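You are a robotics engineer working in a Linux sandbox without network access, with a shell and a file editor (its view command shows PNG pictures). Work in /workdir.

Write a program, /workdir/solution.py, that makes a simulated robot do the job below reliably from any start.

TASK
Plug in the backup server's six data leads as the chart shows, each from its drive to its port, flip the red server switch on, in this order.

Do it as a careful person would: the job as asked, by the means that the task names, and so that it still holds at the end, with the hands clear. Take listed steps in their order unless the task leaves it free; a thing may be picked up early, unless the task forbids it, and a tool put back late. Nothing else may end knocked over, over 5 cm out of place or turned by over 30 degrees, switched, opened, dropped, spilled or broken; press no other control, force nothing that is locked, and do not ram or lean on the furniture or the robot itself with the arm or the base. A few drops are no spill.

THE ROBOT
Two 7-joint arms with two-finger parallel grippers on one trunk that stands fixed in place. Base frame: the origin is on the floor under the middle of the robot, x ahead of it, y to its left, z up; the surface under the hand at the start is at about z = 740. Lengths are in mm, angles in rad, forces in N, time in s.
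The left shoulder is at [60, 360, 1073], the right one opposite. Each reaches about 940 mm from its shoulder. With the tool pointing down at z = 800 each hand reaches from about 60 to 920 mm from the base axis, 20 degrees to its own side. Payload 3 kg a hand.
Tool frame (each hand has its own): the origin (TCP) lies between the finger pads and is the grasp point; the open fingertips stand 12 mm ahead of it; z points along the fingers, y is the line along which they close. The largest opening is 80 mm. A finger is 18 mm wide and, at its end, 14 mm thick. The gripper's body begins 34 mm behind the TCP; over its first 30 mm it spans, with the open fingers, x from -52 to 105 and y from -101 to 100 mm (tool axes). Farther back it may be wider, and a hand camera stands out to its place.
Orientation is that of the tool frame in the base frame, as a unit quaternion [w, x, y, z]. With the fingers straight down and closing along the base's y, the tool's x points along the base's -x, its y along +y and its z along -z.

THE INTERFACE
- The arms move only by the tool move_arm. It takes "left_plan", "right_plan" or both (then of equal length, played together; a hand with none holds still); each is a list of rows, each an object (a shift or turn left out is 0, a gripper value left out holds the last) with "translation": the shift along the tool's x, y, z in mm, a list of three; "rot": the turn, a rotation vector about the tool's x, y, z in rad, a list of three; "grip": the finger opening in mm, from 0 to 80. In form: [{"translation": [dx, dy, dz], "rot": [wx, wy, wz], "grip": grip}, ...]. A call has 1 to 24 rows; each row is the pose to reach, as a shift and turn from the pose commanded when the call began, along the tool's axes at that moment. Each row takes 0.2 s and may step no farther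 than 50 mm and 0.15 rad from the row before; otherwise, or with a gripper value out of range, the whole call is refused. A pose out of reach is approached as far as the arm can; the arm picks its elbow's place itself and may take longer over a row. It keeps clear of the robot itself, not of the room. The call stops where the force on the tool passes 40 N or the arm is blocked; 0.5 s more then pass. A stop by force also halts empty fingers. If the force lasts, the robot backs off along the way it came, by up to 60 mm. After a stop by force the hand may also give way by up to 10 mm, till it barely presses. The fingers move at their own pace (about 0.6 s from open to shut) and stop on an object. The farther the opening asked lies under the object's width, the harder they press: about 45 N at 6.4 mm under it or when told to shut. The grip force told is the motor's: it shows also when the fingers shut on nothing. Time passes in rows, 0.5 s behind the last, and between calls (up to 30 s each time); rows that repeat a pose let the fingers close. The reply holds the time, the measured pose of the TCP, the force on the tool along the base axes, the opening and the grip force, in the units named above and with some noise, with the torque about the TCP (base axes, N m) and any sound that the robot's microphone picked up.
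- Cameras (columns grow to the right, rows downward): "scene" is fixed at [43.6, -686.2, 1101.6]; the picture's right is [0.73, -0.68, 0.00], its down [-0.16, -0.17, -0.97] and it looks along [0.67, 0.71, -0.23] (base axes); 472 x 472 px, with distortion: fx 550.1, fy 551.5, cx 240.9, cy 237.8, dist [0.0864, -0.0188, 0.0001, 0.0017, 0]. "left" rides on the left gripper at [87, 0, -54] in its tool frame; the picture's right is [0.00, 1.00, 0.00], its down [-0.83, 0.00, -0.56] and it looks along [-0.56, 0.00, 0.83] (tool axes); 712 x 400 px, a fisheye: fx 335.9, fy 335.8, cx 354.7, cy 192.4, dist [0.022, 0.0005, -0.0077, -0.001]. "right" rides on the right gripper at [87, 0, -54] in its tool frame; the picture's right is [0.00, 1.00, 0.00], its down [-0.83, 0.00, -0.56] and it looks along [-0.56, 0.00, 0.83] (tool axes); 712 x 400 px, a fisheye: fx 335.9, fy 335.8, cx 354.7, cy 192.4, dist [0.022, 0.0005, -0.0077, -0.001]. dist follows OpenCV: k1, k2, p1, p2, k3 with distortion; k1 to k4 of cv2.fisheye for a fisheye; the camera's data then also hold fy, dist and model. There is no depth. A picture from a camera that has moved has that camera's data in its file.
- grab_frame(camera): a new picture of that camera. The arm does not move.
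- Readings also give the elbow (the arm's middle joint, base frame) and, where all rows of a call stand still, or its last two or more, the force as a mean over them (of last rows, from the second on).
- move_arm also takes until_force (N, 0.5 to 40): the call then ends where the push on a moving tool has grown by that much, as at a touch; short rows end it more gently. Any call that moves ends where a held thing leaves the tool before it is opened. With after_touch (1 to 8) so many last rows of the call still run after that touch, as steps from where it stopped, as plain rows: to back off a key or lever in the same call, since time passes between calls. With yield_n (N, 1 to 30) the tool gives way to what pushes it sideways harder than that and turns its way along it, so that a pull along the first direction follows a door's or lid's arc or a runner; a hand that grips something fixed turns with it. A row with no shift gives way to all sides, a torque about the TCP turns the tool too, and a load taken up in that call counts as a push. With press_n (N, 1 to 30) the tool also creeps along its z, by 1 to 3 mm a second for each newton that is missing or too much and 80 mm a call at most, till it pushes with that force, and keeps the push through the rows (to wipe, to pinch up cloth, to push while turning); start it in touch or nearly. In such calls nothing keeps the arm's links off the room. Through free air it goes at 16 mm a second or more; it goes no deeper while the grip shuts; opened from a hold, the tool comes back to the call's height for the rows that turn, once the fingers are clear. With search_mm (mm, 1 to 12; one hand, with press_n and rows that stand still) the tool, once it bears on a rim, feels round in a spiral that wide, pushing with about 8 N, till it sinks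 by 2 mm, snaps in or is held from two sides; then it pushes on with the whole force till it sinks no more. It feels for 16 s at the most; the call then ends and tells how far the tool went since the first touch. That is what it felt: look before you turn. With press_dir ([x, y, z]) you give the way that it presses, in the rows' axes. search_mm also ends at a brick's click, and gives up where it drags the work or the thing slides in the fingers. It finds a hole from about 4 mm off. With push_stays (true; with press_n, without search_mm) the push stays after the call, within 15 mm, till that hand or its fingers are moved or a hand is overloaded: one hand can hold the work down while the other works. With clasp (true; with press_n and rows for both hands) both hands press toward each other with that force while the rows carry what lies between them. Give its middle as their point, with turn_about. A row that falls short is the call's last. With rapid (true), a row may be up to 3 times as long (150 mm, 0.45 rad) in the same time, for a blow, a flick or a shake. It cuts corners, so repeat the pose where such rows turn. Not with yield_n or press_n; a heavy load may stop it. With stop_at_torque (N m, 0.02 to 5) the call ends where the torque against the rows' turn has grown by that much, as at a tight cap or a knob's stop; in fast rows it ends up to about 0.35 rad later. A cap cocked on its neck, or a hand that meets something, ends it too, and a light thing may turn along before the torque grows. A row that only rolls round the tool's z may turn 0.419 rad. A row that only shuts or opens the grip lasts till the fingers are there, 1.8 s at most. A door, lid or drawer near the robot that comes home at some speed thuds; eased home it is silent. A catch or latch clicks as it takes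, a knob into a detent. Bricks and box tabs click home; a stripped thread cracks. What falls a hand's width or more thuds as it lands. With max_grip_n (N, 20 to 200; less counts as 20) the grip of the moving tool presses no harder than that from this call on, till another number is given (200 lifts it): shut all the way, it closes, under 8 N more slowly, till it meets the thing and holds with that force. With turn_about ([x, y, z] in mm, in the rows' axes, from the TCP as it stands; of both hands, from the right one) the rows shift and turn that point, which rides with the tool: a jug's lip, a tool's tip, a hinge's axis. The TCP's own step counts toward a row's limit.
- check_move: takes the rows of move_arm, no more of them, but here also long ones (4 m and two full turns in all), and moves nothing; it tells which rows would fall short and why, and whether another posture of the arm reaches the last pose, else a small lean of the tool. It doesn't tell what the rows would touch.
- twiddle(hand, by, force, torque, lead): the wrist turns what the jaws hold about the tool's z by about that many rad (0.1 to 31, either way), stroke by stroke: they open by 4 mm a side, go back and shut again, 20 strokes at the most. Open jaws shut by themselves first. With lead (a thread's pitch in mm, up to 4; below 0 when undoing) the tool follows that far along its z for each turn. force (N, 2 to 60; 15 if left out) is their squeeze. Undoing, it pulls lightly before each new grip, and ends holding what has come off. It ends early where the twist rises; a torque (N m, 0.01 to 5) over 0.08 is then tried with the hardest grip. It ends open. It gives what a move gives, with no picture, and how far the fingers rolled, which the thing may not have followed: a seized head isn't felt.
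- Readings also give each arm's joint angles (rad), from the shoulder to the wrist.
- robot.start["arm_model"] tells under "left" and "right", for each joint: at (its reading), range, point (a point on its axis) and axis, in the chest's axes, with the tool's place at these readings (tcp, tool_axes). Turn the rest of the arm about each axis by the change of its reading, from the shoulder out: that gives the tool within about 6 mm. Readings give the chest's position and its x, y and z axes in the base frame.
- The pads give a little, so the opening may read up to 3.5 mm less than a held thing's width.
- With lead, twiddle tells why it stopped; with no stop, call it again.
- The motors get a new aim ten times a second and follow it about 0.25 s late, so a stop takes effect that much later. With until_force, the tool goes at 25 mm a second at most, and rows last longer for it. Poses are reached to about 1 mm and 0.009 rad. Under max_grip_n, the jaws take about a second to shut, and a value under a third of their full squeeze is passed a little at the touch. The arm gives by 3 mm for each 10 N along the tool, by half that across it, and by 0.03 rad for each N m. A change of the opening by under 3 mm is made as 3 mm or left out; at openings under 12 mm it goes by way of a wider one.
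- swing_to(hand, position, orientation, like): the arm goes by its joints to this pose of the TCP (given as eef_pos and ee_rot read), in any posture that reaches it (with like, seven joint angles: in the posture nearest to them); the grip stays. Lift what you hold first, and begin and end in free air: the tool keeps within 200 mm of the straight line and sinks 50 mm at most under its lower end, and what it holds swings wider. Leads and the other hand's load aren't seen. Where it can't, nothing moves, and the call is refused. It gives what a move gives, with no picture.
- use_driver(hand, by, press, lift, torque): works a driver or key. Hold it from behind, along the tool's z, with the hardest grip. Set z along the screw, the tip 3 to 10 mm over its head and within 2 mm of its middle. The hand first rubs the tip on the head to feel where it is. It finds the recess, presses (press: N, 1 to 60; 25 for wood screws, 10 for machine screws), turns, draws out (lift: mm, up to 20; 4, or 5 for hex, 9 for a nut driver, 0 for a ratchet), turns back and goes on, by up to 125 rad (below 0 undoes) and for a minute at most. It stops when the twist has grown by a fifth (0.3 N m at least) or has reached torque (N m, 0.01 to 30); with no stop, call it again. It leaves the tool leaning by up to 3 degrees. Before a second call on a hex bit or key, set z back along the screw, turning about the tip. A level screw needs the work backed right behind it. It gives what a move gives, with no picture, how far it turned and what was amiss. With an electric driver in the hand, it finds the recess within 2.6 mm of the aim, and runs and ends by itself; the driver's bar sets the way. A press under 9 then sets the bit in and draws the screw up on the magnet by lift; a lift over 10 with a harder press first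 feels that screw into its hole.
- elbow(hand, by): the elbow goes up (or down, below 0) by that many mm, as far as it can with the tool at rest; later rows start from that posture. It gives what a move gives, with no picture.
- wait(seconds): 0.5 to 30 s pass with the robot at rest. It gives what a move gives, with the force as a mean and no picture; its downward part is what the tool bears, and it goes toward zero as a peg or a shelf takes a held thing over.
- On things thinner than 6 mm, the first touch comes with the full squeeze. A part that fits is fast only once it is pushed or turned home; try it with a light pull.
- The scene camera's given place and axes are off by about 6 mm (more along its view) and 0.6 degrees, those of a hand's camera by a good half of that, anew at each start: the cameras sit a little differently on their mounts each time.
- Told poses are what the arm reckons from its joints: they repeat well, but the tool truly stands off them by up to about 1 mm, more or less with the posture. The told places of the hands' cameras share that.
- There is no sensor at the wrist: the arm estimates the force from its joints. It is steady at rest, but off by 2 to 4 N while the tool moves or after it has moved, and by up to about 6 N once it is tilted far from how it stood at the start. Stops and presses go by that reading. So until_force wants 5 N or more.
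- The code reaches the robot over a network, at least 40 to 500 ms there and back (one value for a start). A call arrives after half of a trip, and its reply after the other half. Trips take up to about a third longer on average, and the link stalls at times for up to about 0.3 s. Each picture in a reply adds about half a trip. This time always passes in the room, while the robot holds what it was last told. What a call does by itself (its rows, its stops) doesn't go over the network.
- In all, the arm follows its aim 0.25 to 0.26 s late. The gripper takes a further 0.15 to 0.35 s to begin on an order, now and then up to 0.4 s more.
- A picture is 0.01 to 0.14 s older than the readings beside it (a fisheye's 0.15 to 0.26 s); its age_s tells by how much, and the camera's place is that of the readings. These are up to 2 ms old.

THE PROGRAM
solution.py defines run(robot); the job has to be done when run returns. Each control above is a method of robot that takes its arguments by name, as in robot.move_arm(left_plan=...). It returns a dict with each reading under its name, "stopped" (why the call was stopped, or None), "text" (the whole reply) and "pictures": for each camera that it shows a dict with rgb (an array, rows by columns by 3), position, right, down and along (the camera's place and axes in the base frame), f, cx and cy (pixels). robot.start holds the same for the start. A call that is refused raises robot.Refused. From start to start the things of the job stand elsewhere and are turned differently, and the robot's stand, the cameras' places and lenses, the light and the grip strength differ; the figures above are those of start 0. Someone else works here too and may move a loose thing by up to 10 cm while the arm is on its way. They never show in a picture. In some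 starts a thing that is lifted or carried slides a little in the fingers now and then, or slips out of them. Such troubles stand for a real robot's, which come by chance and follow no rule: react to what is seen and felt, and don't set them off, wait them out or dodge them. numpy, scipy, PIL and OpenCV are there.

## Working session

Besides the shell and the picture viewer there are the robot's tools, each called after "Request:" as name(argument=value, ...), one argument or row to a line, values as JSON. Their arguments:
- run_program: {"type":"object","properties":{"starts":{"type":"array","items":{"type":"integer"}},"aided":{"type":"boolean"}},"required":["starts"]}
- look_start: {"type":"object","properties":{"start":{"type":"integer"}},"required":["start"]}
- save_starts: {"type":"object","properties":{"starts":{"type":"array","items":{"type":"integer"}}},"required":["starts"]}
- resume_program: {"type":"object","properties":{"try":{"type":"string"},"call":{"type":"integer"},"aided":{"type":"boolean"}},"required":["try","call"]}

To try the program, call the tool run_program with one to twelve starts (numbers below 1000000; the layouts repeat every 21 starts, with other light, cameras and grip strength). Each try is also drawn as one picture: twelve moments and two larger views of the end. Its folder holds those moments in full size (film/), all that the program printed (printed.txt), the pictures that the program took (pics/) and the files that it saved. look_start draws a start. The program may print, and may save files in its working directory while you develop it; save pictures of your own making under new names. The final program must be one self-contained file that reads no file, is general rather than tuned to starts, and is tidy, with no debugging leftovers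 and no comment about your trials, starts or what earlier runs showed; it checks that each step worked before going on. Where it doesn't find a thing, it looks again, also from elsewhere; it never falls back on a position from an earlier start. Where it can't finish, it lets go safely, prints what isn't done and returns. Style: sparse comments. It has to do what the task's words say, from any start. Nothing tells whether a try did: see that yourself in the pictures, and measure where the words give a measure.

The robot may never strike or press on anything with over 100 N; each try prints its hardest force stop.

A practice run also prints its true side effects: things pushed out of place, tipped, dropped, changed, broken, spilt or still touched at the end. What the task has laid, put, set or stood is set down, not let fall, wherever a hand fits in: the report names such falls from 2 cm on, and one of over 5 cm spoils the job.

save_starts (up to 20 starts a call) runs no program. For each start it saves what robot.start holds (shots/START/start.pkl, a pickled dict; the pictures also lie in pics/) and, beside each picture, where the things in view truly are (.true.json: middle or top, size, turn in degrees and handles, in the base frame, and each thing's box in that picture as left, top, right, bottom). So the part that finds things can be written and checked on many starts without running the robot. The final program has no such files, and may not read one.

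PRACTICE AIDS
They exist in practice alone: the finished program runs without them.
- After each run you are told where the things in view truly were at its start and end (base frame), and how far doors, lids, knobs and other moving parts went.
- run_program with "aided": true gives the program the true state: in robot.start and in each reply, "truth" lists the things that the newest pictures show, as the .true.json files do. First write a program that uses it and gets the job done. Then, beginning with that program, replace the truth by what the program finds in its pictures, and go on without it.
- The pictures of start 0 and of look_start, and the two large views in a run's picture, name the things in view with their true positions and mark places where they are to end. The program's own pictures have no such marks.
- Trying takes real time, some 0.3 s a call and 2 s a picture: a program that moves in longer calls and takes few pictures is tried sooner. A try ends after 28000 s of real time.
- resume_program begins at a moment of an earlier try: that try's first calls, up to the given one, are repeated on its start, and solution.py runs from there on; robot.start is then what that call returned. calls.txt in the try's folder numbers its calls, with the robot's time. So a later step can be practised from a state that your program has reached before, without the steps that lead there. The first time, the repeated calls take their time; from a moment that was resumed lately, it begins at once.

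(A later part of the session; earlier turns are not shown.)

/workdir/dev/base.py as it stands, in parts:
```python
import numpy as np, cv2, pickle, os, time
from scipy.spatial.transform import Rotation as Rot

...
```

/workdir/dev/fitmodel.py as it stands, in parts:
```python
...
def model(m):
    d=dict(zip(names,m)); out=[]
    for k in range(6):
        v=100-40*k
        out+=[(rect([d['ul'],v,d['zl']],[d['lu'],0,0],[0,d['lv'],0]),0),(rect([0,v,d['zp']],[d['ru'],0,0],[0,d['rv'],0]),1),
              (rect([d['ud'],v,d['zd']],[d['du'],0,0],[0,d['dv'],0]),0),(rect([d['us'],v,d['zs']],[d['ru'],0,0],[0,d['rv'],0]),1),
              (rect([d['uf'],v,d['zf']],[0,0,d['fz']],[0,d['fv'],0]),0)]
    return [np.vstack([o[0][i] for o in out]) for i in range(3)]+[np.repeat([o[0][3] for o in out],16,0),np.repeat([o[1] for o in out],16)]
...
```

```bash
mkdir -p /workdir/src; cd /workdir; cat > src/a_core.py <<'E'
"""Plug the backup server's data leads in as its chart shows, then switch it on."""
import cv2
import numpy as np
from scipy.ndimage import map_coordinates
from scipy.spatial.transform import Rotation

cv2.setNumThreads(1)

X, Y, Z = np.eye(3)
DEG = np.pi / 180
HANDS = ("left", "right")
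OUT = {"left": 1, "right": -1}
OTHER = {"left": "right", "right": "left"}
TABLE = 740.0
HUES = {"red": 0, "yellow": 48, "green": 128, "blue": 218, "purple": 276}


class Setback(Exception):
    """A step did not work, and the state has to be looked at anew."""


def unit(v):
    v = np.asarray(v, float)
    return v / (np.linalg.norm(v, axis=-1, keepdims=True) + 1e-12)


def turn(v):
    return Rotation.from_rotvec(v).as_matrix()


def rotvec(R):
    return Rotation.from_matrix(R).as_rotvec()


def wrap(angle, period=2 * np.pi):
    return (angle + period / 2) % period - period / 2


def attitude(heading, lean=0.0):
    """Fingers down, leaning toward the camera's side, which at heading 0 faces the robot."""
    return turn(Z * heading) @ turn(-Y * lean) @ np.diag([-1.0, 1.0, -1.0])


def heading_of(R):
    return np.arctan2(-R[0, 1], R[1, 1])


def blend(a, b, s):
    """A pose part of the way from a to b that never takes the wrist round the back."""
    ha, hb = heading_of(a[1]), heading_of(b[1])
    Ra, Rb = turn(-Z * ha) @ a[1], turn(-Z * hb) @ b[1]
    R = turn(Z * (ha + s * (hb - ha))) @ Ra @ turn(s * rotvec(Ra.T @ Rb))
    return a[0] + s * (b[0] - a[0]), R


def sample(image, uv):
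    """Values at pixel places of any shape; zero outside the picture."""
    at = [uv[..., 1], uv[..., 0]]
    if image.ndim == 2:
        return map_coordinates(image, at, order=1)
    return np.stack([map_coordinates(image[..., k], at, order=1) for k in range(image.shape[2])], -1)


def hue_map(rgb, colour):
    """How much each pixel looks like a coloured lead, from 0 to 1."""
    hsv = cv2.cvtColor(rgb.astype(np.float32) / 255, cv2.COLOR_RGB2HSV)
    near = np.clip((30 - abs(wrap(hsv[..., 0] - HUES[colour], 360))) / 10, 0, 1)
    return near * np.clip((hsv[..., 1] - 0.25) / 0.3, 0, 1) * np.clip((hsv[..., 2] - 0.05) / 0.05, 0, 1)


class View:
    """A picture with its camera."""

    def __init__(self, picture, hand=None):
        self.rgb = np.asarray(picture["rgb"])
        self.hand = hand
        u, _, vt = np.linalg.svd(np.array([picture[k] for k in ("right", "down", "along")], float).T)
        self.told = np.array(picture["position"], float), u @ vt
        self.pos, self.R = self.told
        self.f = np.array([picture["f"], picture.get("fy", picture["f"])])
        self.c = np.array([picture["cx"], picture["cy"]])
        self.k = np.array(picture.get("dist", np.zeros(5)), float)
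        self.fisheye = picture.get("model") == "fisheye"

    def correct(self, error):
        pos, R = self.told
        self.pos, self.R = pos + R @ error[:3], R @ turn(error[3:])
        return self

    def pixel(self, q):
        k = self.k
        if self.fisheye:
            r = np.hypot(q[..., 0], q[..., 1]) + 1e-9
            t = np.minimum(np.arctan2(r, q[..., 2]), 1.4)
            s = t * t
            gain = t * (1 + s * (k[0] + s * (k[1] + s * (k[2] + s * k[3])))) / r
            return q[..., :2] * gain[..., None] * self.f + self.c
        m = q[..., :2] / np.maximum(q[..., 2:], 1.0)
        s = np.minimum((m * m).sum(-1, keepdims=True), 1.0)
        return m * (1 + s * (k[0] + s * k[1])) * self.f + self.c

    def project(self, points):
        return self.pixel((np.asarray(points, float) - self.pos) @ self.R)

    def slope(self, points):
        """Pixels moved per mm along the base axes, for each point: n x 3 x 2."""
        return (self.project(points[:, None] + 0.1 * np.eye(3)) - self.project(points)[:, None]) / 0.1

    def inside(self, uv, margin=4):
        h, w = self.rgb.shape[:2]
        return (uv > margin).all(-1) & (uv < [w - 1 - margin, h - 1 - margin]).all(-1)

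    def flat(self, corner, across, down, size, image=None):
        """The picture as it would lie on a plane."""
        cols, rows = np.meshgrid(np.arange(size[0]), np.arange(size[1]))
        uv = self.project(corner + cols[..., None] * across + rows[..., None] * down).astype(np.float32)
        return cv2.remap(self.rgb if image is None else image, uv[..., 0], uv[..., 1], cv2.INTER_LINEAR)


class Arms:
    """Moves, readings and pictures of both hands."""

    def __init__(self, robot):
        self.robot = robot
        self.read = robot.start
        self.aim = {h: self.pose(h) for h in HANDS}
        self.error = {h: np.zeros(6) for h in HANDS}
        self.holding = set()
        self.sounds = []
        self.mount = {}
        for h in HANDS:
            view = View(robot.start["pictures"][h])
            p, R = self.pose(h)
            self.mount[h] = R.T @ (view.pos - p), R.T @ view.R

    def pose(self, hand):
        w, x, y, z = self.read[hand + "_ee_rot"]
        return np.array(self.read[hand + "_eef_pos"], float), Rotation.from_quat([x, y, z, w]).as_matrix()

    def width(self, hand):
        return self.read[hand + "_grip_width"]

    def call(self, name, **arguments):
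        try:
            self.read = getattr(self.robot, name)(**arguments)
        except self.robot.Refused as why:
            raise Setback(f"{name} was refused: {why}")
        self.sounds += [line for line in self.read["text"].split("\n") if line.startswith("heard")]
        return not self.read["stopped"] and "short by" not in self.read["text"]

    def settle(self, *hands):
        """Take the measured poses as the commanded ones, as the robot does after a stop."""
        for h in hands:
            self.aim[h] = self.pose(h)

    def check_hold(self):
        lost = [h for h in self.holding if self.width(h) < 8]
        self.holding -= set(lost)
        if lost:
            raise Setback(f"the plug slipped out of the {lost[0]} hand")

    def rows(self, hand, poses):
        p0, R0 = self.aim[hand]
        return [{"translation": (R0.T @ (p - p0)).tolist(), "rot": rotvec(R0.T @ R).tolist()} for p, R in poses]

    def travel(self, paths, step=45.0, grip=None, rest=0, must=True, **options):
        """Take the hands through their lists of poses together; tells whether they arrived."""
        poses = {h: [] for h in paths}
        last = {h: self.aim[h] for h in paths}
        for goals in zip(*paths.values()):
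            legs = [(last[h], goal) for h, goal in zip(paths, goals)]
            length = max(np.linalg.norm(b[0] - a[0]) for a, b in legs)
            angle = max(np.linalg.norm(rotvec(blend(a, b, s)[1].T @ blend(a, b, s + 0.01)[1]))
                        for a, b in legs for s in (0, 0.5, 0.99)) * 100
            n = int(max(length / step, angle / 0.14)) + 1
            for h, (a, b) in zip(paths, legs):
                poses[h] += [blend(a, b, (i + 1) / n) for i in range(n)]
                last[h] = b
        total = len(poses[h]) + rest
        size = -(-total // -(-total // 20))
        for first in range(0, total, size):
            part = {h: (poses[h] + [last[h]] * rest)[first:first + size] for h in paths}
            plans = {h + "_plan": self.rows(h, part[h]) for h in paths}
            if grip is not None:
                for plan in plans.values():
                    plan[0]["grip"] = float(grip)
            arrived = self.call("move_arm", **plans, **options)
            self.aim.update({h: part[h][-1] for h in paths})
            if not arrived:
                self.settle(*paths)
            self.check_hold()
            if not arrived:
                if must:
                    raise Setback(f"a move ended early: {self.read['stopped'] or 'out of reach'}")
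                return False
        return True

    def move(self, hand, *poses, **options):
        return self.travel({hand: list(poses)}, **options)

    def shift(self, hand, by, **options):
        p, R = self.aim[hand]
        return self.move(hand, (p + by, R), **options)

    def grip(self, hand, opening):
        if opening:
            self.holding.discard(hand)
        self.move(hand, self.aim[hand], grip=opening, rest=2, must=False)

    def wait(self, seconds):
        self.call("wait", seconds=seconds)
        self.check_hold()

    def look(self, hand):
        picture = self.robot.grab_frame(camera=hand)["pictures"][hand]
        return View(picture, hand).correct(self.error[hand])

    def tool_of(self, view):
        """The pose of the hand that took a picture."""
        offset, axes = self.mount[view.hand]
        R = view.told[1] @ axes.T
        return view.told[0] - R @ offset, R

    def facing(self, hand, eye, target):
        """The hand's pose that puts its camera at the eye, looking at the target."""
        along = unit(target - eye)
        right = unit(np.cross(Z, along))
        offset, axes = self.mount[hand]
        R = np.array([right, np.cross(along, right), along]).T @ axes.T
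        return eye - R @ offset, R


E
cat > src/b_server.py <<'E'
# The server's own axes: from the middle of the port row back to the drives, to the left, and up.
ROW = 100.0 - 40.0 * np.arange(6)
PORTS = [np.array([0.0, v, 779.7]) for v in ROW]
DRIVES = [np.array([137.9, v, 858.0]) for v in ROW]
ROCKER = np.array([-80.0, -124.8, 782.0])
LAMP = np.array([-83.1, -97.4, 774.0])
PORT_LABELS = [(np.array([-29.0, v, 767.7]), 12.3 * X, 11.3 * Y) for v in ROW]
TOP_LABELS = [(np.array([107.4, v, 856.7]), 13.1 * X, 10.8 * Y) for v in ROW]
FRONT_LABELS = [(np.array([94.5, v, 834.4]), 13.3 * Z, 10.4 * Y) for v in ROW]
RIMS = [(slot, 6.9 * X, 3.1 * Y) for slot in PORTS + DRIVES]
SERVER_BOXES = [((-60, -150, 740), (178, 150, 770)), ((-98, -146, 740), (-52, -84, 786)),
                ((-14, -112, 740), (14, 112, 781)), ((80, -122, 740), (176, 122, 822)),
                ((93, -111, 740), (165, 111, 858))]
CHART_LEAN = 22 * DEG
CHART_ROWS = 37.0 * np.arange(5, -1, -1)


class Frame:
    """A place and axes."""

    def __init__(self, origin, R):
        self.origin, self.R = np.asarray(origin, float), R

    def __call__(self, *points):
        return np.asarray(points if len(points) > 1 else points[0], float) @ self.R.T + self.origin

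    def local(self, points):
        return (points - self.origin) @ self.R

    def nudged(self, shift, spin):
        return Frame(self.origin + shift, turn(spin) @ self.R)

    @property
    def yaw(self):
        return heading_of(self.R)


def outlines(rectangles, count=4):
    """Points along the rectangles' sides, each with the way inward, the way along and the face's normal."""
    rows = []
    for middle, a, b in rectangles:
        for side, along in ((a, b), (-a, b), (b, a), (-b, a)):
            rows += [(middle + side + s * along, unit(-side), unit(along), unit(np.cross(a, b)))
                     for s in np.linspace(-0.7, 0.7, count)]
    return np.array(rows).transpose(1, 0, 2)


def whiteness(view):
    return cv2.GaussianBlur(np.sqrt(view.rgb.min(2).astype(np.float32)), (0, 0), 0.6)


def find_edges(view, image, frame, model, reach, ridge=False):
    """Where a model's outlines truly run in the picture: points, pixels and the normals there."""
    points, (inward, along, face) = frame(model[0]), model[1:] @ frame.R.T
    uv = view.project(points)
    tangent = unit(view.project(points + 0.5 * along) - uv)
    normal = tangent[:, ::-1] * [-1, 1]
    normal *= np.sign(((view.project(points + 0.5 * inward) - uv) * normal).sum(1, keepdims=True))
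    steps = np.arange(-reach - 1.5, reach + 1.51, 0.25)
    line = uv[:, None] + steps[:, None] * normal[:, None]
    cut = np.mean([sample(image, line + k * tangent[:, None]) for k in (-1, 0, 1)], 0)
    answer = 1.5 * (2 * cut[:, 6:-6] - cut[:, 12:] - cut[:, :-12]) if ridge else cut[:, 10:-2] - cut[:, 2:-10]
    best = answer.argmax(1)
    good = (answer.max(1) > 1.5) & (best > 0) & (best < answer.shape[1] - 1) & view.inside(uv, reach + 3)
    good &= (unit(view.pos - points) * face).sum(1) > 0.3
    return points[good], (uv + steps[6:-6][best][:, None] * normal)[good], normal[good]


def edge_terms(view, frame, points, uv, normal):
    """The edges' misfits, with their slopes for a nudge of the frame and of the camera."""
    misfit = ((view.project(points) - uv) * normal).sum(1)
    g = np.einsum("nij,nj->ni", view.slope(points), normal)
    by_frame = np.c_[g, np.cross(points - frame.origin, g)]
    by_camera = -np.c_[g @ view.R, np.cross(points - view.pos, g) @ view.R]
    return misfit, by_frame, by_camera


LABEL_EDGES = outlines(PORT_LABELS + TOP_LABELS + FRONT_LABELS)
RIM_EDGES = outlines(RIMS)


def server_terms(view, image, server, reach):
    found = [find_edges(view, image, server, LABEL_EDGES, reach)]
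    if reach < 4:
        found.append(find_edges(view, image, server, RIM_EDGES, reach, ridge=True))
    return edge_terms(view, server, *map(np.concatenate, zip(*found)))


def spot_server(views):
    """The server's rough place, by its green board and row of white labels."""
    corner, size, pitch = np.array([1000.0, 560.0, 768.0]), (374, 280), 3.0
    cols, rows = np.meshgrid(np.arange(-60, 61), np.arange(-45, 46))
    best = 0.0, None
    for view in views:
        rgb = view.rgb.astype(np.float32)
        green = np.clip(((rgb[..., 1] - rgb[..., [0, 2]].max(2)) / (rgb[..., 1] + 10) - 0.08) * 8, 0, 1)
        maps = [view.flat(corner, -pitch * Y, -pitch * X, size, m) for m in (green, whiteness(view) / 16)]
        for yaw in np.arange(-30, 31, 3) * DEG:
            u, v, _ = np.moveaxis(np.stack([-pitch * rows, -pitch * cols, 0 * rows], -1) @ turn(Z * yaw), -1, 0)
            board = (abs(u - 4) < 50) & (abs(v) < 130)
            ring = (abs(u - 4) < 66) & (abs(v) < 146) & ~board
            strip = (abs(u + 29) < 12) & (abs(v) < 130)
            label = strip & (abs(wrap(v - 20, 40)) < 11)
            board &= ~label
            scores = [cv2.filter2D(m, -1, (a / a.sum() - b / b.sum()).astype(np.float32))
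                      for m, a, b in ((maps[0], board, ring | label), (maps[1], label, strip & ~label))]
            score = np.minimum(scores[0], 0.5) * np.maximum(scores[1], 0) * (scores[0] > 0)
            row, col = np.unravel_index(score.argmax(), score.shape)
            if score[row, col] > best[0]:
                best = score[row, col], Frame((corner - pitch * (row * X + col * Y)) * [1, 1, 0], turn(Z * yaw))
    return best[1] if best[0] > 0.03 else None


def align_server(views, server, span=15):
    """Shift and turn the server's frame till its labels lie on those in the pictures."""
    points, inward = LABEL_EDGES[:2]
    grid = np.arange(-span, span + 1, 2.5)
    shifts = np.array([[a, b, 0] for a in grid for b in grid])
    images = [whiteness(view) for view in views]
    best = -np.inf, server
    for spin in np.arange(-4.5, 5, 1.5) * DEG:
        frame = server.nudged(0, Z * spin)
        score = sum(sign * sample(image, view.project(frame(points + sign * 2.5 * inward)[::2] + shifts[:, None])).sum(1)
                    for view, image in zip(views, images) for sign in (1, -1))
        if score.max() > best[0]:
            best = score.max(), frame.nudged(shifts[score.argmax()], 0 * Z)
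    return best[1]


def calibrate(views, server):
    """Fit the server's place and how both cameras sit on their hands; also tells the share of edges that fit."""
    images = [whiteness(view) for view in views]
    spread = np.r_[30, 30, 2, 1e-4, 1e-4, 0.1, [2.5, 2.5, 2.5, 0.006, 0.006, 0.006] * 2,
                   [0.5, 0.5, 0.5, 0.002, 0.002, 0.002] * len(views)]
    x = np.zeros(len(spread))
    for reach in (12, 9, 7, 5, 3.5, 3, 2.5, 2, 2):
        frame = server.nudged(x[:3], x[3:6])
        slopes, misfits = [], []
        for i, (view, image) in enumerate(zip(views, images)):
            mount, own = 6 + 6 * HANDS.index(view.hand) + np.arange(6), 18 + 6 * i + np.arange(6)
            misfit, by_frame, by_camera = server_terms(view.correct(x[mount] + x[own]), image, frame, reach)
            J = np.zeros((len(misfit), len(x)))
            J[:, :6], J[:, mount], J[:, own] = by_frame, by_camera, by_camera
            slopes.append(J)
            misfits.append(misfit)
        x = x + solve(np.vstack(slopes), np.concatenate(misfits), x, spread, reach / 4)
    share = min((abs(m) < 1).sum() for m in misfits) / LABEL_EDGES.shape[1]
    return server.nudged(x[:3], x[3:6]), {"left": x[6:12], "right": x[12:18]}, share


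def solve(J, misfit, x, spread, tolerance):
    """The change of x that best removes the misfits, with outliers played down and x kept near zero."""
    J, change = J * spread, np.zeros(len(x))
    for scale in (3 * tolerance, 1.5 * tolerance, tolerance):
        weight = 1 / (1 + ((misfit + J @ change) / scale) ** 2)
        change = -np.linalg.solve(J.T @ (J * weight[:, None]) + np.eye(len(x)), J.T @ (weight * misfit) + x / spread)
    return change * spread


def refit_server(view, server):
    """The server as this one picture shows it, and how many of its edges fit."""
    image, x = whiteness(view), np.zeros(6)
    spread = np.array([1.5, 1.5, 1.0, 0.003, 0.003, 0.005])
    start = Frame(server(60, 0, 810), server.R)
    for reach in (7, 5, 3, 2.5, 2):
        moved = start.nudged(x[:3], x[3:])
        frame = Frame(moved(-60, 0, -810), moved.R)
        misfit, J, _ = server_terms(view, image, frame, reach)
        J[:, 3:] += np.cross(frame.origin - moved.origin, J[:, :3])
        x = x + solve(J, misfit, x, spread, reach / 4)
    return frame, int((abs(misfit) < 1).sum())


def chart_frame(x, y, yaw):
    """The chart's axes: into the board, to the left and up along it, from the middle of its last row."""
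    return Frame([x, y, TABLE + 111], turn(Z * yaw) @ turn(Y * CHART_LEAN))


BAR_EDGES = outlines([(row * Z, 12.5 * Z, 113.3 * Y) for row in CHART_ROWS], 8) * np.array([1, -1, 1, 1])[:, None, None]


def find_chart(view, server):
    """The chart's frame by its six bars, or None."""
    image = whiteness(view)
    rgb = cv2.GaussianBlur(view.rgb, (0, 0), 1.2).astype(np.float32)
    tint = (rgb.max(2) - rgb.min(2)) / (rgb.max(2) + 20)
    bars = np.array([[0, v, row] for row in CHART_ROWS for v in (-100, -70, 70, 100)])
    gaps = np.array([[0, v, row + up] for row in CHART_ROWS for v, up in ((-85, 18.5), (85, -18.5), (-124, 0), (124, 0))])
    places = server(np.array([[u, v, 0] for u in range(180, 460, 6) for v in range(-360, 361, 8)]))
    best = -np.inf, None
    for yaw in np.arange(-20, 21, 5) * DEG:
        frame = chart_frame(0, 0, yaw)
        on, off = (view.project(frame(p) + places[:, None]) for p in (bars, gaps))
        score = (sample(tint, on) - sample(tint, off) + sample(image, off) / 32).mean(1)
        if score.max() > best[0]:
            best = score.max(), frame.nudged(places[score.argmax()], 0 * Z)
    x, spread = np.zeros(6), np.array([20, 20, 2, 1e-3, 0.01, 0.1])
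    for reach in (6, 5, 4, 3, 2, 2):
        chart = best[1].nudged(x[:3], x[3:])
        misfit, J, _ = edge_terms(view, chart, *find_edges(view, image, chart, BAR_EDGES, reach))
        x = x + solve(J, misfit, x, spread, reach / 4)
    return chart if (abs(misfit) < 1).sum() > 90 else None


def glyph(view, frame, middle, up, left):
    """A printed sign, cut to its ink and scaled to a fixed size."""
    up, left = frame.R @ up, frame.R @ left
    patch = view.flat(frame(middle) + up + left, -left / 32, -up / 32, (65, 65)).astype(np.float32).mean(2)
    dark, paper = np.percentile(patch, [3, 80])
    ink = np.clip((paper - patch) / max(paper - dark, 1), 0, 1)
    _, parts, stats, _ = cv2.connectedComponentsWithStats((ink > 0.5).astype(np.uint8))
    if len(stats) < 2:
        return np.zeros(24 * 16)
    x, y, w, h = stats[1 + stats[1:, 4].argmax(), :4]
    ink = cv2.GaussianBlur(cv2.resize(ink[y:y + h, x:x + w], (16, 24), interpolation=cv2.INTER_AREA), (0, 0), 1)
    return unit((ink - ink.mean()).ravel())


def read_chart(view, chart, label_views, server):
    """The chart's rows as (colour, drive, port), by matching its signs with the labels; None if unclear."""
    columns = []
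    for v, labels in ((151.5, FRONT_LABELS), (-151.0, PORT_LABELS)):
        signs = np.array([glyph(view, chart, np.array([0, v, row]), 17.5 * Z, 17.5 * Y) for row in CHART_ROWS])
        likeness = np.median([signs @ np.array([glyph(seen, server, m, 0.88 * up, 0.8 * left) for m, up, left in labels]).T
                              for seen in label_views], 0)
        columns.append(linear_sum_assignment(-likeness)[1].tolist())
        if likeness[range(6), columns[-1]].min() < 0.5:
            return None
    maps = {colour: hue_map(view.rgb, colour) for colour in HUES}
    colours = []
    for row in CHART_ROWS:
        uv = view.project(chart(np.array([[0, v, row] for v in (-100, -85, -70, 70, 85, 100)])))
        share = {colour: sample(image, uv).mean() for colour, image in maps.items()}
        colours.append(max(share, key=share.get) if max(share.values()) > 0.4 else "white")
    return list(zip(colours, *columns)) if len(set(colours)) == 6 else None


E
sed -i 's/^from scipy.spatial.transform import Rotation/from scipy.optimize import linear_sum_assignment\nfrom scipy.spatial.transform import Rotation/' src/a_core.py
cat > dev/lib.py <<'E'
import glob,pickle,time,sys,os
exec(''.join(open(f).read() for f in sorted(glob.glob('/workdir/src/[a-y]_*.py'))))
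np.set_printoptions(precision=2,suppress=True,linewidth=170)
def old(f,h=None): return View(pickle.load(open(f,'rb'))['pic'],h)
E
cat > dev/t1.py <<'E'
exec(open('/workdir/dev/lib.py').read())
S=np.load('dev/servers.npy')
for i in range(20):
    st=pickle.load(open(f'shots/{i}/start.pkl','rb')); t=time.time()
    f=spot_server([View(p) for p in st['pictures'].values()]); print(i,S[i],f and (f.origin,round(f.yaw/DEG)),round(time.time()-t,1))
V=[old(f'runs/007_start17/{n}.pkl','left' if n[0]=='l' else 'right') for n in 'r3 r6 r9 r12 l1 l2 l3'.split()]
t=time.time(); f=align_server(V,Frame([612,-50,0],turn(Z*.05))); print(f.origin,f.yaw,time.time()-t)
f,e,sh=calibrate(V,f); print(f.origin,f.yaw,{h:v*[1,1,1,1e3,1e3,1e3] for h,v in e.items()},sh,time.time()-t)
for n in('r0','r1','r2','l0'):
    t=time.time(); h='left' if n[0]=='l' else 'right'; v=old(f'runs/007_start17/{n}.pkl').correct(e[h]); c=find_chart(v,f); print(c and (c.origin,c.yaw,read_chart(v,c,[V[1],V[2],V[5]],f)),time.time()-t)
E
python dev/t1.py
```

```text
0 [638  38   0] (array([637.,  38.,   0.]), 0) 0.7
1 [622  22   6] (array([622.,   8.,   0.]), 6) 0.6
2 [614 -72   0] (array([613., -73.,   0.]), 0) 0.6
3 [620 -88  -2] (array([619., -88.,   0.]), -3) 0.6
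4 [584 -88 -12] (array([583., -88.,   0.]), -12) 0.6
5 [618 -64  -2] (array([619., -64.,   0.]), -3) 0.6
6 [ 568 -102    6] (array([ 562., -112.,    0.]), 9) 0.6
7 [616 -54   2] (array([619., -55.,   0.]), 3) 0.6
8 [488  62   4] (array([487.,  62.,   0.]), 3) 0.6
9 [658 -84 -14] (array([658., -79.,   0.]), -15) 0.6
10 [620 -92   4] (array([619., -91.,   0.]), 3) 0.6
11 [512  -8  -4] (array([508.,  -7.,   0.]), -3) 0.6
12 [558 -54  -4] (array([556., -55.,   0.]), -6) 0.6
13 [668 -72  -2] (array([667., -70.,   0.]), 0) 0.6
14 [ 670 -108   10] (array([ 670., -106.,    0.]), 9) 0.6
15 [ 598 -120   -2] (array([ 598., -118.,    0.]), -3) 0.6
16 [556 -78   4] (array([550., -79.,   0.]), 3) 0.6
17 [618 -58   6] (array([616., -58.,   0.]), 6) 0.6
18 [578 -66   2] (array([577., -64.,   0.]), 3) 0.6
19 [628 -68  -6] (array([631., -73.,   0.]), -6) 0.6
[619.5 -57.5   0. ] 0.10235987755982989 0.24396610260009766
[621.76 -57.35  -0.09] 0.10609113398013423 {'left': array([ 2.95,  0.41,  2.72, -0.62,  3.64, -0.05]), 'right': array([ 0.49,  2.97, -2.14, -2.48, -4.71,  1.96])} 0.6076388888888888 0.4885702133178711
(array([865.99, -83.69, 850.16]), np.float64(0.005793911086462459), [('red', 0, 1), ('yellow', 1, 3), ('green', 2, 0), ('blue', 3, 5), ('white', 4, 2), ('purple', 5, 4)]) 0.31023383140563965
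(array([866.03, -83.86, 850.09]), np.float64(0.010029270223054398), None) 0.2662668228149414
(array([866.06, -83.93, 850.57]), np.float64(0.0018456649395068192), None) 0.26883864402770996
(array([866.58, -84.6 , 849.62]), np.float64(0.007123105032430658), None) 0.27164363861083984
```

```bash
cd /workdir; ls; ls src dev; wc -l src/* dev/*.py; ls runs
```

```text
dev
pics
runs
shots
solution.py
src
start0
v
dev:
ba.py
base.py
cams17.pkl
chartpos.py
charts.npy
ex1.py
ex2.py
ex3.py
ex4.py
ex5.py
ex6.py
fitmodel.py
k2.py
k3.py
kin.py
lib.py
m1.py
m2.py
m3.py
m4.py
mont.py
servers.npy
t1.py
x0.npy

src:
a_core.py
b_server.py
  233 src/a_core.py
  237 src/b_server.py
   40 dev/ba.py
   87 dev/base.py
   17 dev/chartpos.py
   20 dev/ex1.py
   28 dev/ex2.py
   25 dev/ex3.py
   20 dev/ex4.py
   43 dev/ex5.py
   45 dev/ex6.py
   52 dev/fitmodel.py
   18 dev/k2.py
   22 dev/k3.py
   39 dev/kin.py
    4 dev/lib.py
   27 dev/m1.py
   35 dev/m2.py
   11 dev/m3.py
   22 dev/m4.py
    9 dev/mont.py
   10 dev/t1.py
 1044 total
002_start1
003_start0
004_start0
005_start0
006_start0
007_start17
008_start17
009_start17
010_start17
011_start17
012_start0
012_start17
012_start2
012_start3
013_start17
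014_start17
```

```bash
cd /workdir; cat src/a_core.py
```

```text
"""Plug the backup server's data leads in as its chart shows, then switch it on."""
import cv2
import numpy as np
from scipy.ndimage import map_coordinates
from scipy.optimize import linear_sum_assignment
from scipy.spatial.transform import Rotation

cv2.setNumThreads(1)

X, Y, Z = np.eye(3)
DEG = np.pi / 180
HANDS = ("left", "right")
OUT = {"left": 1, "right": -1}
OTHER = {"left": "right", "right": "left"}
TABLE = 740.0
HUES = {"red": 0, "yellow": 48, "green": 128, "blue": 218, "purple": 276}


class Setback(Exception):
    """A step did not work, and the state has to be looked at anew."""


def unit(v):
    v = np.asarray(v, float)
    return v / (np.linalg.norm(v, axis=-1, keepdims=True) + 1e-12)


def turn(v):
    return Rotation.from_rotvec(v).as_matrix()


def rotvec(R):
    return Rotation.from_matrix(R).as_rotvec()


def wrap(angle, period=2 * np.pi):
    return (angle + period / 2) % period - period / 2


def attitude(heading, lean=0.0):
    """Fingers down, leaning toward the camera's side, which at heading 0 faces the robot."""
    return turn(Z * heading) @ turn(-Y * lean) @ np.diag([-1.0, 1.0, -1.0])


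def heading_of(R):
    return np.arctan2(-R[0, 1], R[1, 1])


def blend(a, b, s):
    """A pose part of the way from a to b that never takes the wrist round the back."""
    ha, hb = heading_of(a[1]), heading_of(b[1])
    Ra, Rb = turn(-Z * ha) @ a[1], turn(-Z * hb) @ b[1]
    R = turn(Z * (ha + s * (hb - ha))) @ Ra @ turn(s * rotvec(Ra.T @ Rb))
    return a[0] + s * (b[0] - a[0]), R


def sample(image, uv):
    """Values at pixel places of any shape; zero outside the picture."""
    at = [uv[..., 1], uv[..., 0]]
    if image.ndim == 2:
        return map_coordinates(image, at, order=1)
    return np.stack([map_coordinates(image[..., k], at, order=1) for k in range(image.shape[2])], -1)


def hue_map(rgb, colour):
    """How much each pixel looks like a coloured lead, from 0 to 1."""
    hsv = cv2.cvtColor(rgb.astype(np.float32) / 255, cv2.COLOR_RGB2HSV)
    near = np.clip((30 - abs(wrap(hsv[..., 0] - HUES[colour], 360))) / 10, 0, 1)
    return near * np.clip((hsv[..., 1] - 0.25) / 0.3, 0, 1) * np.clip((hsv[..., 2] - 0.05) / 0.05, 0, 1)


class View:
    """A picture with its camera."""

    def __init__(self, picture, hand=None):
        self.rgb = np.asarray(picture["rgb"])
        self.hand = hand
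        u, _, vt = np.linalg.svd(np.array([picture[k] for k in ("right", "down", "along")], float).T)
        self.told = np.array(picture["position"], float), u @ vt
        self.pos, self.R = self.told
        self.f = np.array([picture["f"], picture.get("fy", picture["f"])])
        self.c = np.array([picture["cx"], picture["cy"]])
        self.k = np.array(picture.get("dist", np.zeros(5)), float)
        self.fisheye = picture.get("model") == "fisheye"

    def correct(self, error):
        pos, R = self.told
        self.pos, self.R = pos + R @ error[:3], R @ turn(error[3:])
        return self

    def pixel(self, q):
        k = self.k
        if self.fisheye:
            r = np.hypot(q[..., 0], q[..., 1]) + 1e-9
            t = np.minimum(np.arctan2(r, q[..., 2]), 1.4)
            s = t * t
            gain = t * (1 + s * (k[0] + s * (k[1] + s * (k[2] + s * k[3])))) / r
            return q[..., :2] * gain[..., None] * self.f + self.c
        m = q[..., :2] / np.maximum(q[..., 2:], 1.0)
        s = np.minimum((m * m).sum(-1, keepdims=True), 1.0)
        return m * (1 + s * (k[0] + s * k[1])) * self.f + self.c

    def project(self, points):
        return self.pixel((np.asarray(points, float) - self.pos) @ self.R)

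    def slope(self, points):
        """Pixels moved per mm along the base axes, for each point: n x 3 x 2."""
        return (self.project(points[:, None] + 0.1 * np.eye(3)) - self.project(points)[:, None]) / 0.1

    def inside(self, uv, margin=4):
        h, w = self.rgb.shape[:2]
        return (uv > margin).all(-1) & (uv < [w - 1 - margin, h - 1 - margin]).all(-1)

    def flat(self, corner, across, down, size, image=None):
        """The picture as it would lie on a plane."""
        cols, rows = np.meshgrid(np.arange(size[0]), np.arange(size[1]))
        uv = self.project(corner + cols[..., None] * across + rows[..., None] * down).astype(np.float32)
        return cv2.remap(self.rgb if image is None else image, uv[..., 0], uv[..., 1], cv2.INTER_LINEAR)


class Arms:
    """Moves, readings and pictures of both hands."""

    def __init__(self, robot):
        self.robot = robot
        self.read = robot.start
        self.aim = {h: self.pose(h) for h in HANDS}
        self.error = {h: np.zeros(6) for h in HANDS}
        self.holding = set()
        self.sounds = []
        self.mount = {}
        for h in HANDS:
            view = View(robot.start["pictures"][h])
            p, R = self.pose(h)
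            self.mount[h] = R.T @ (view.pos - p), R.T @ view.R

    def pose(self, hand):
        w, x, y, z = self.read[hand + "_ee_rot"]
        return np.array(self.read[hand + "_eef_pos"], float), Rotation.from_quat([x, y, z, w]).as_matrix()

    def width(self, hand):
        return self.read[hand + "_grip_width"]

    def call(self, name, **arguments):
        try:
            self.read = getattr(self.robot, name)(**arguments)
        except self.robot.Refused as why:
            raise Setback(f"{name} was refused: {why}")
        self.sounds += [line for line in self.read["text"].split("\n") if line.startswith("heard")]
        return not self.read["stopped"] and "short by" not in self.read["text"]

    def settle(self, *hands):
        """Take the measured poses as the commanded ones, as the robot does after a stop."""
        for h in hands:
            self.aim[h] = self.pose(h)

    def check_hold(self):
        lost = [h for h in self.holding if self.width(h) < 8]
        self.holding -= set(lost)
        if lost:
            raise Setback(f"the plug slipped out of the {lost[0]} hand")

    def rows(self, hand, poses):
        p0, R0 = self.aim[hand]
        return [{"translation": (R0.T @ (p - p0)).tolist(), "rot": rotvec(R0.T @ R).tolist()} for p, R in poses]

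    def travel(self, paths, step=45.0, grip=None, rest=0, must=True, **options):
        """Take the hands through their lists of poses together; tells whether they arrived."""
        poses = {h: [] for h in paths}
        last = {h: self.aim[h] for h in paths}
        for goals in zip(*paths.values()):
            legs = [(last[h], goal) for h, goal in zip(paths, goals)]
            length = max(np.linalg.norm(b[0] - a[0]) for a, b in legs)
            angle = max(np.linalg.norm(rotvec(blend(a, b, s)[1].T @ blend(a, b, s + 0.01)[1]))
                        for a, b in legs for s in (0, 0.5, 0.99)) * 100
            n = int(max(length / step, angle / 0.14)) + 1
            for h, (a, b) in zip(paths, legs):
                poses[h] += [blend(a, b, (i + 1) / n) for i in range(n)]
                last[h] = b
        total = len(poses[h]) + rest
        size = -(-total // -(-total // 20))
        for first in range(0, total, size):
            part = {h: (poses[h] + [last[h]] * rest)[first:first + size] for h in paths}
            plans = {h + "_plan": self.rows(h, part[h]) for h in paths}
            if grip is not None:
                for plan in plans.values():
                    plan[0]["grip"] = float(grip)
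            arrived = self.call("move_arm", **plans, **options)
            self.aim.update({h: part[h][-1] for h in paths})
            if not arrived:
                self.settle(*paths)
            self.check_hold()
            if not arrived:
                if must:
                    raise Setback(f"a move ended early: {self.read['stopped'] or 'out of reach'}")
                return False
        return True

    def move(self, hand, *poses, **options):
        return self.travel({hand: list(poses)}, **options)

    def shift(self, hand, by, **options):
        p, R = self.aim[hand]
        return self.move(hand, (p + by, R), **options)

    def grip(self, hand, opening):
        if opening:
            self.holding.discard(hand)
        self.move(hand, self.aim[hand], grip=opening, rest=2, must=False)

    def wait(self, seconds):
        self.call("wait", seconds=seconds)
        self.check_hold()

    def look(self, hand):
        picture = self.robot.grab_frame(camera=hand)["pictures"][hand]
        return View(picture, hand).correct(self.error[hand])

    def tool_of(self, view):
        """The pose of the hand that took a picture."""
        offset, axes = self.mount[view.hand]
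        R = view.told[1] @ axes.T
        return view.told[0] - R @ offset, R

    def facing(self, hand, eye, target):
        """The hand's pose that puts its camera at the eye, looking at the target."""
        along = unit(target - eye)
        right = unit(np.cross(Z, along))
        offset, axes = self.mount[hand]
        R = np.array([right, np.cross(along, right), along]).T @ axes.T
        return eye - R @ offset, R
```

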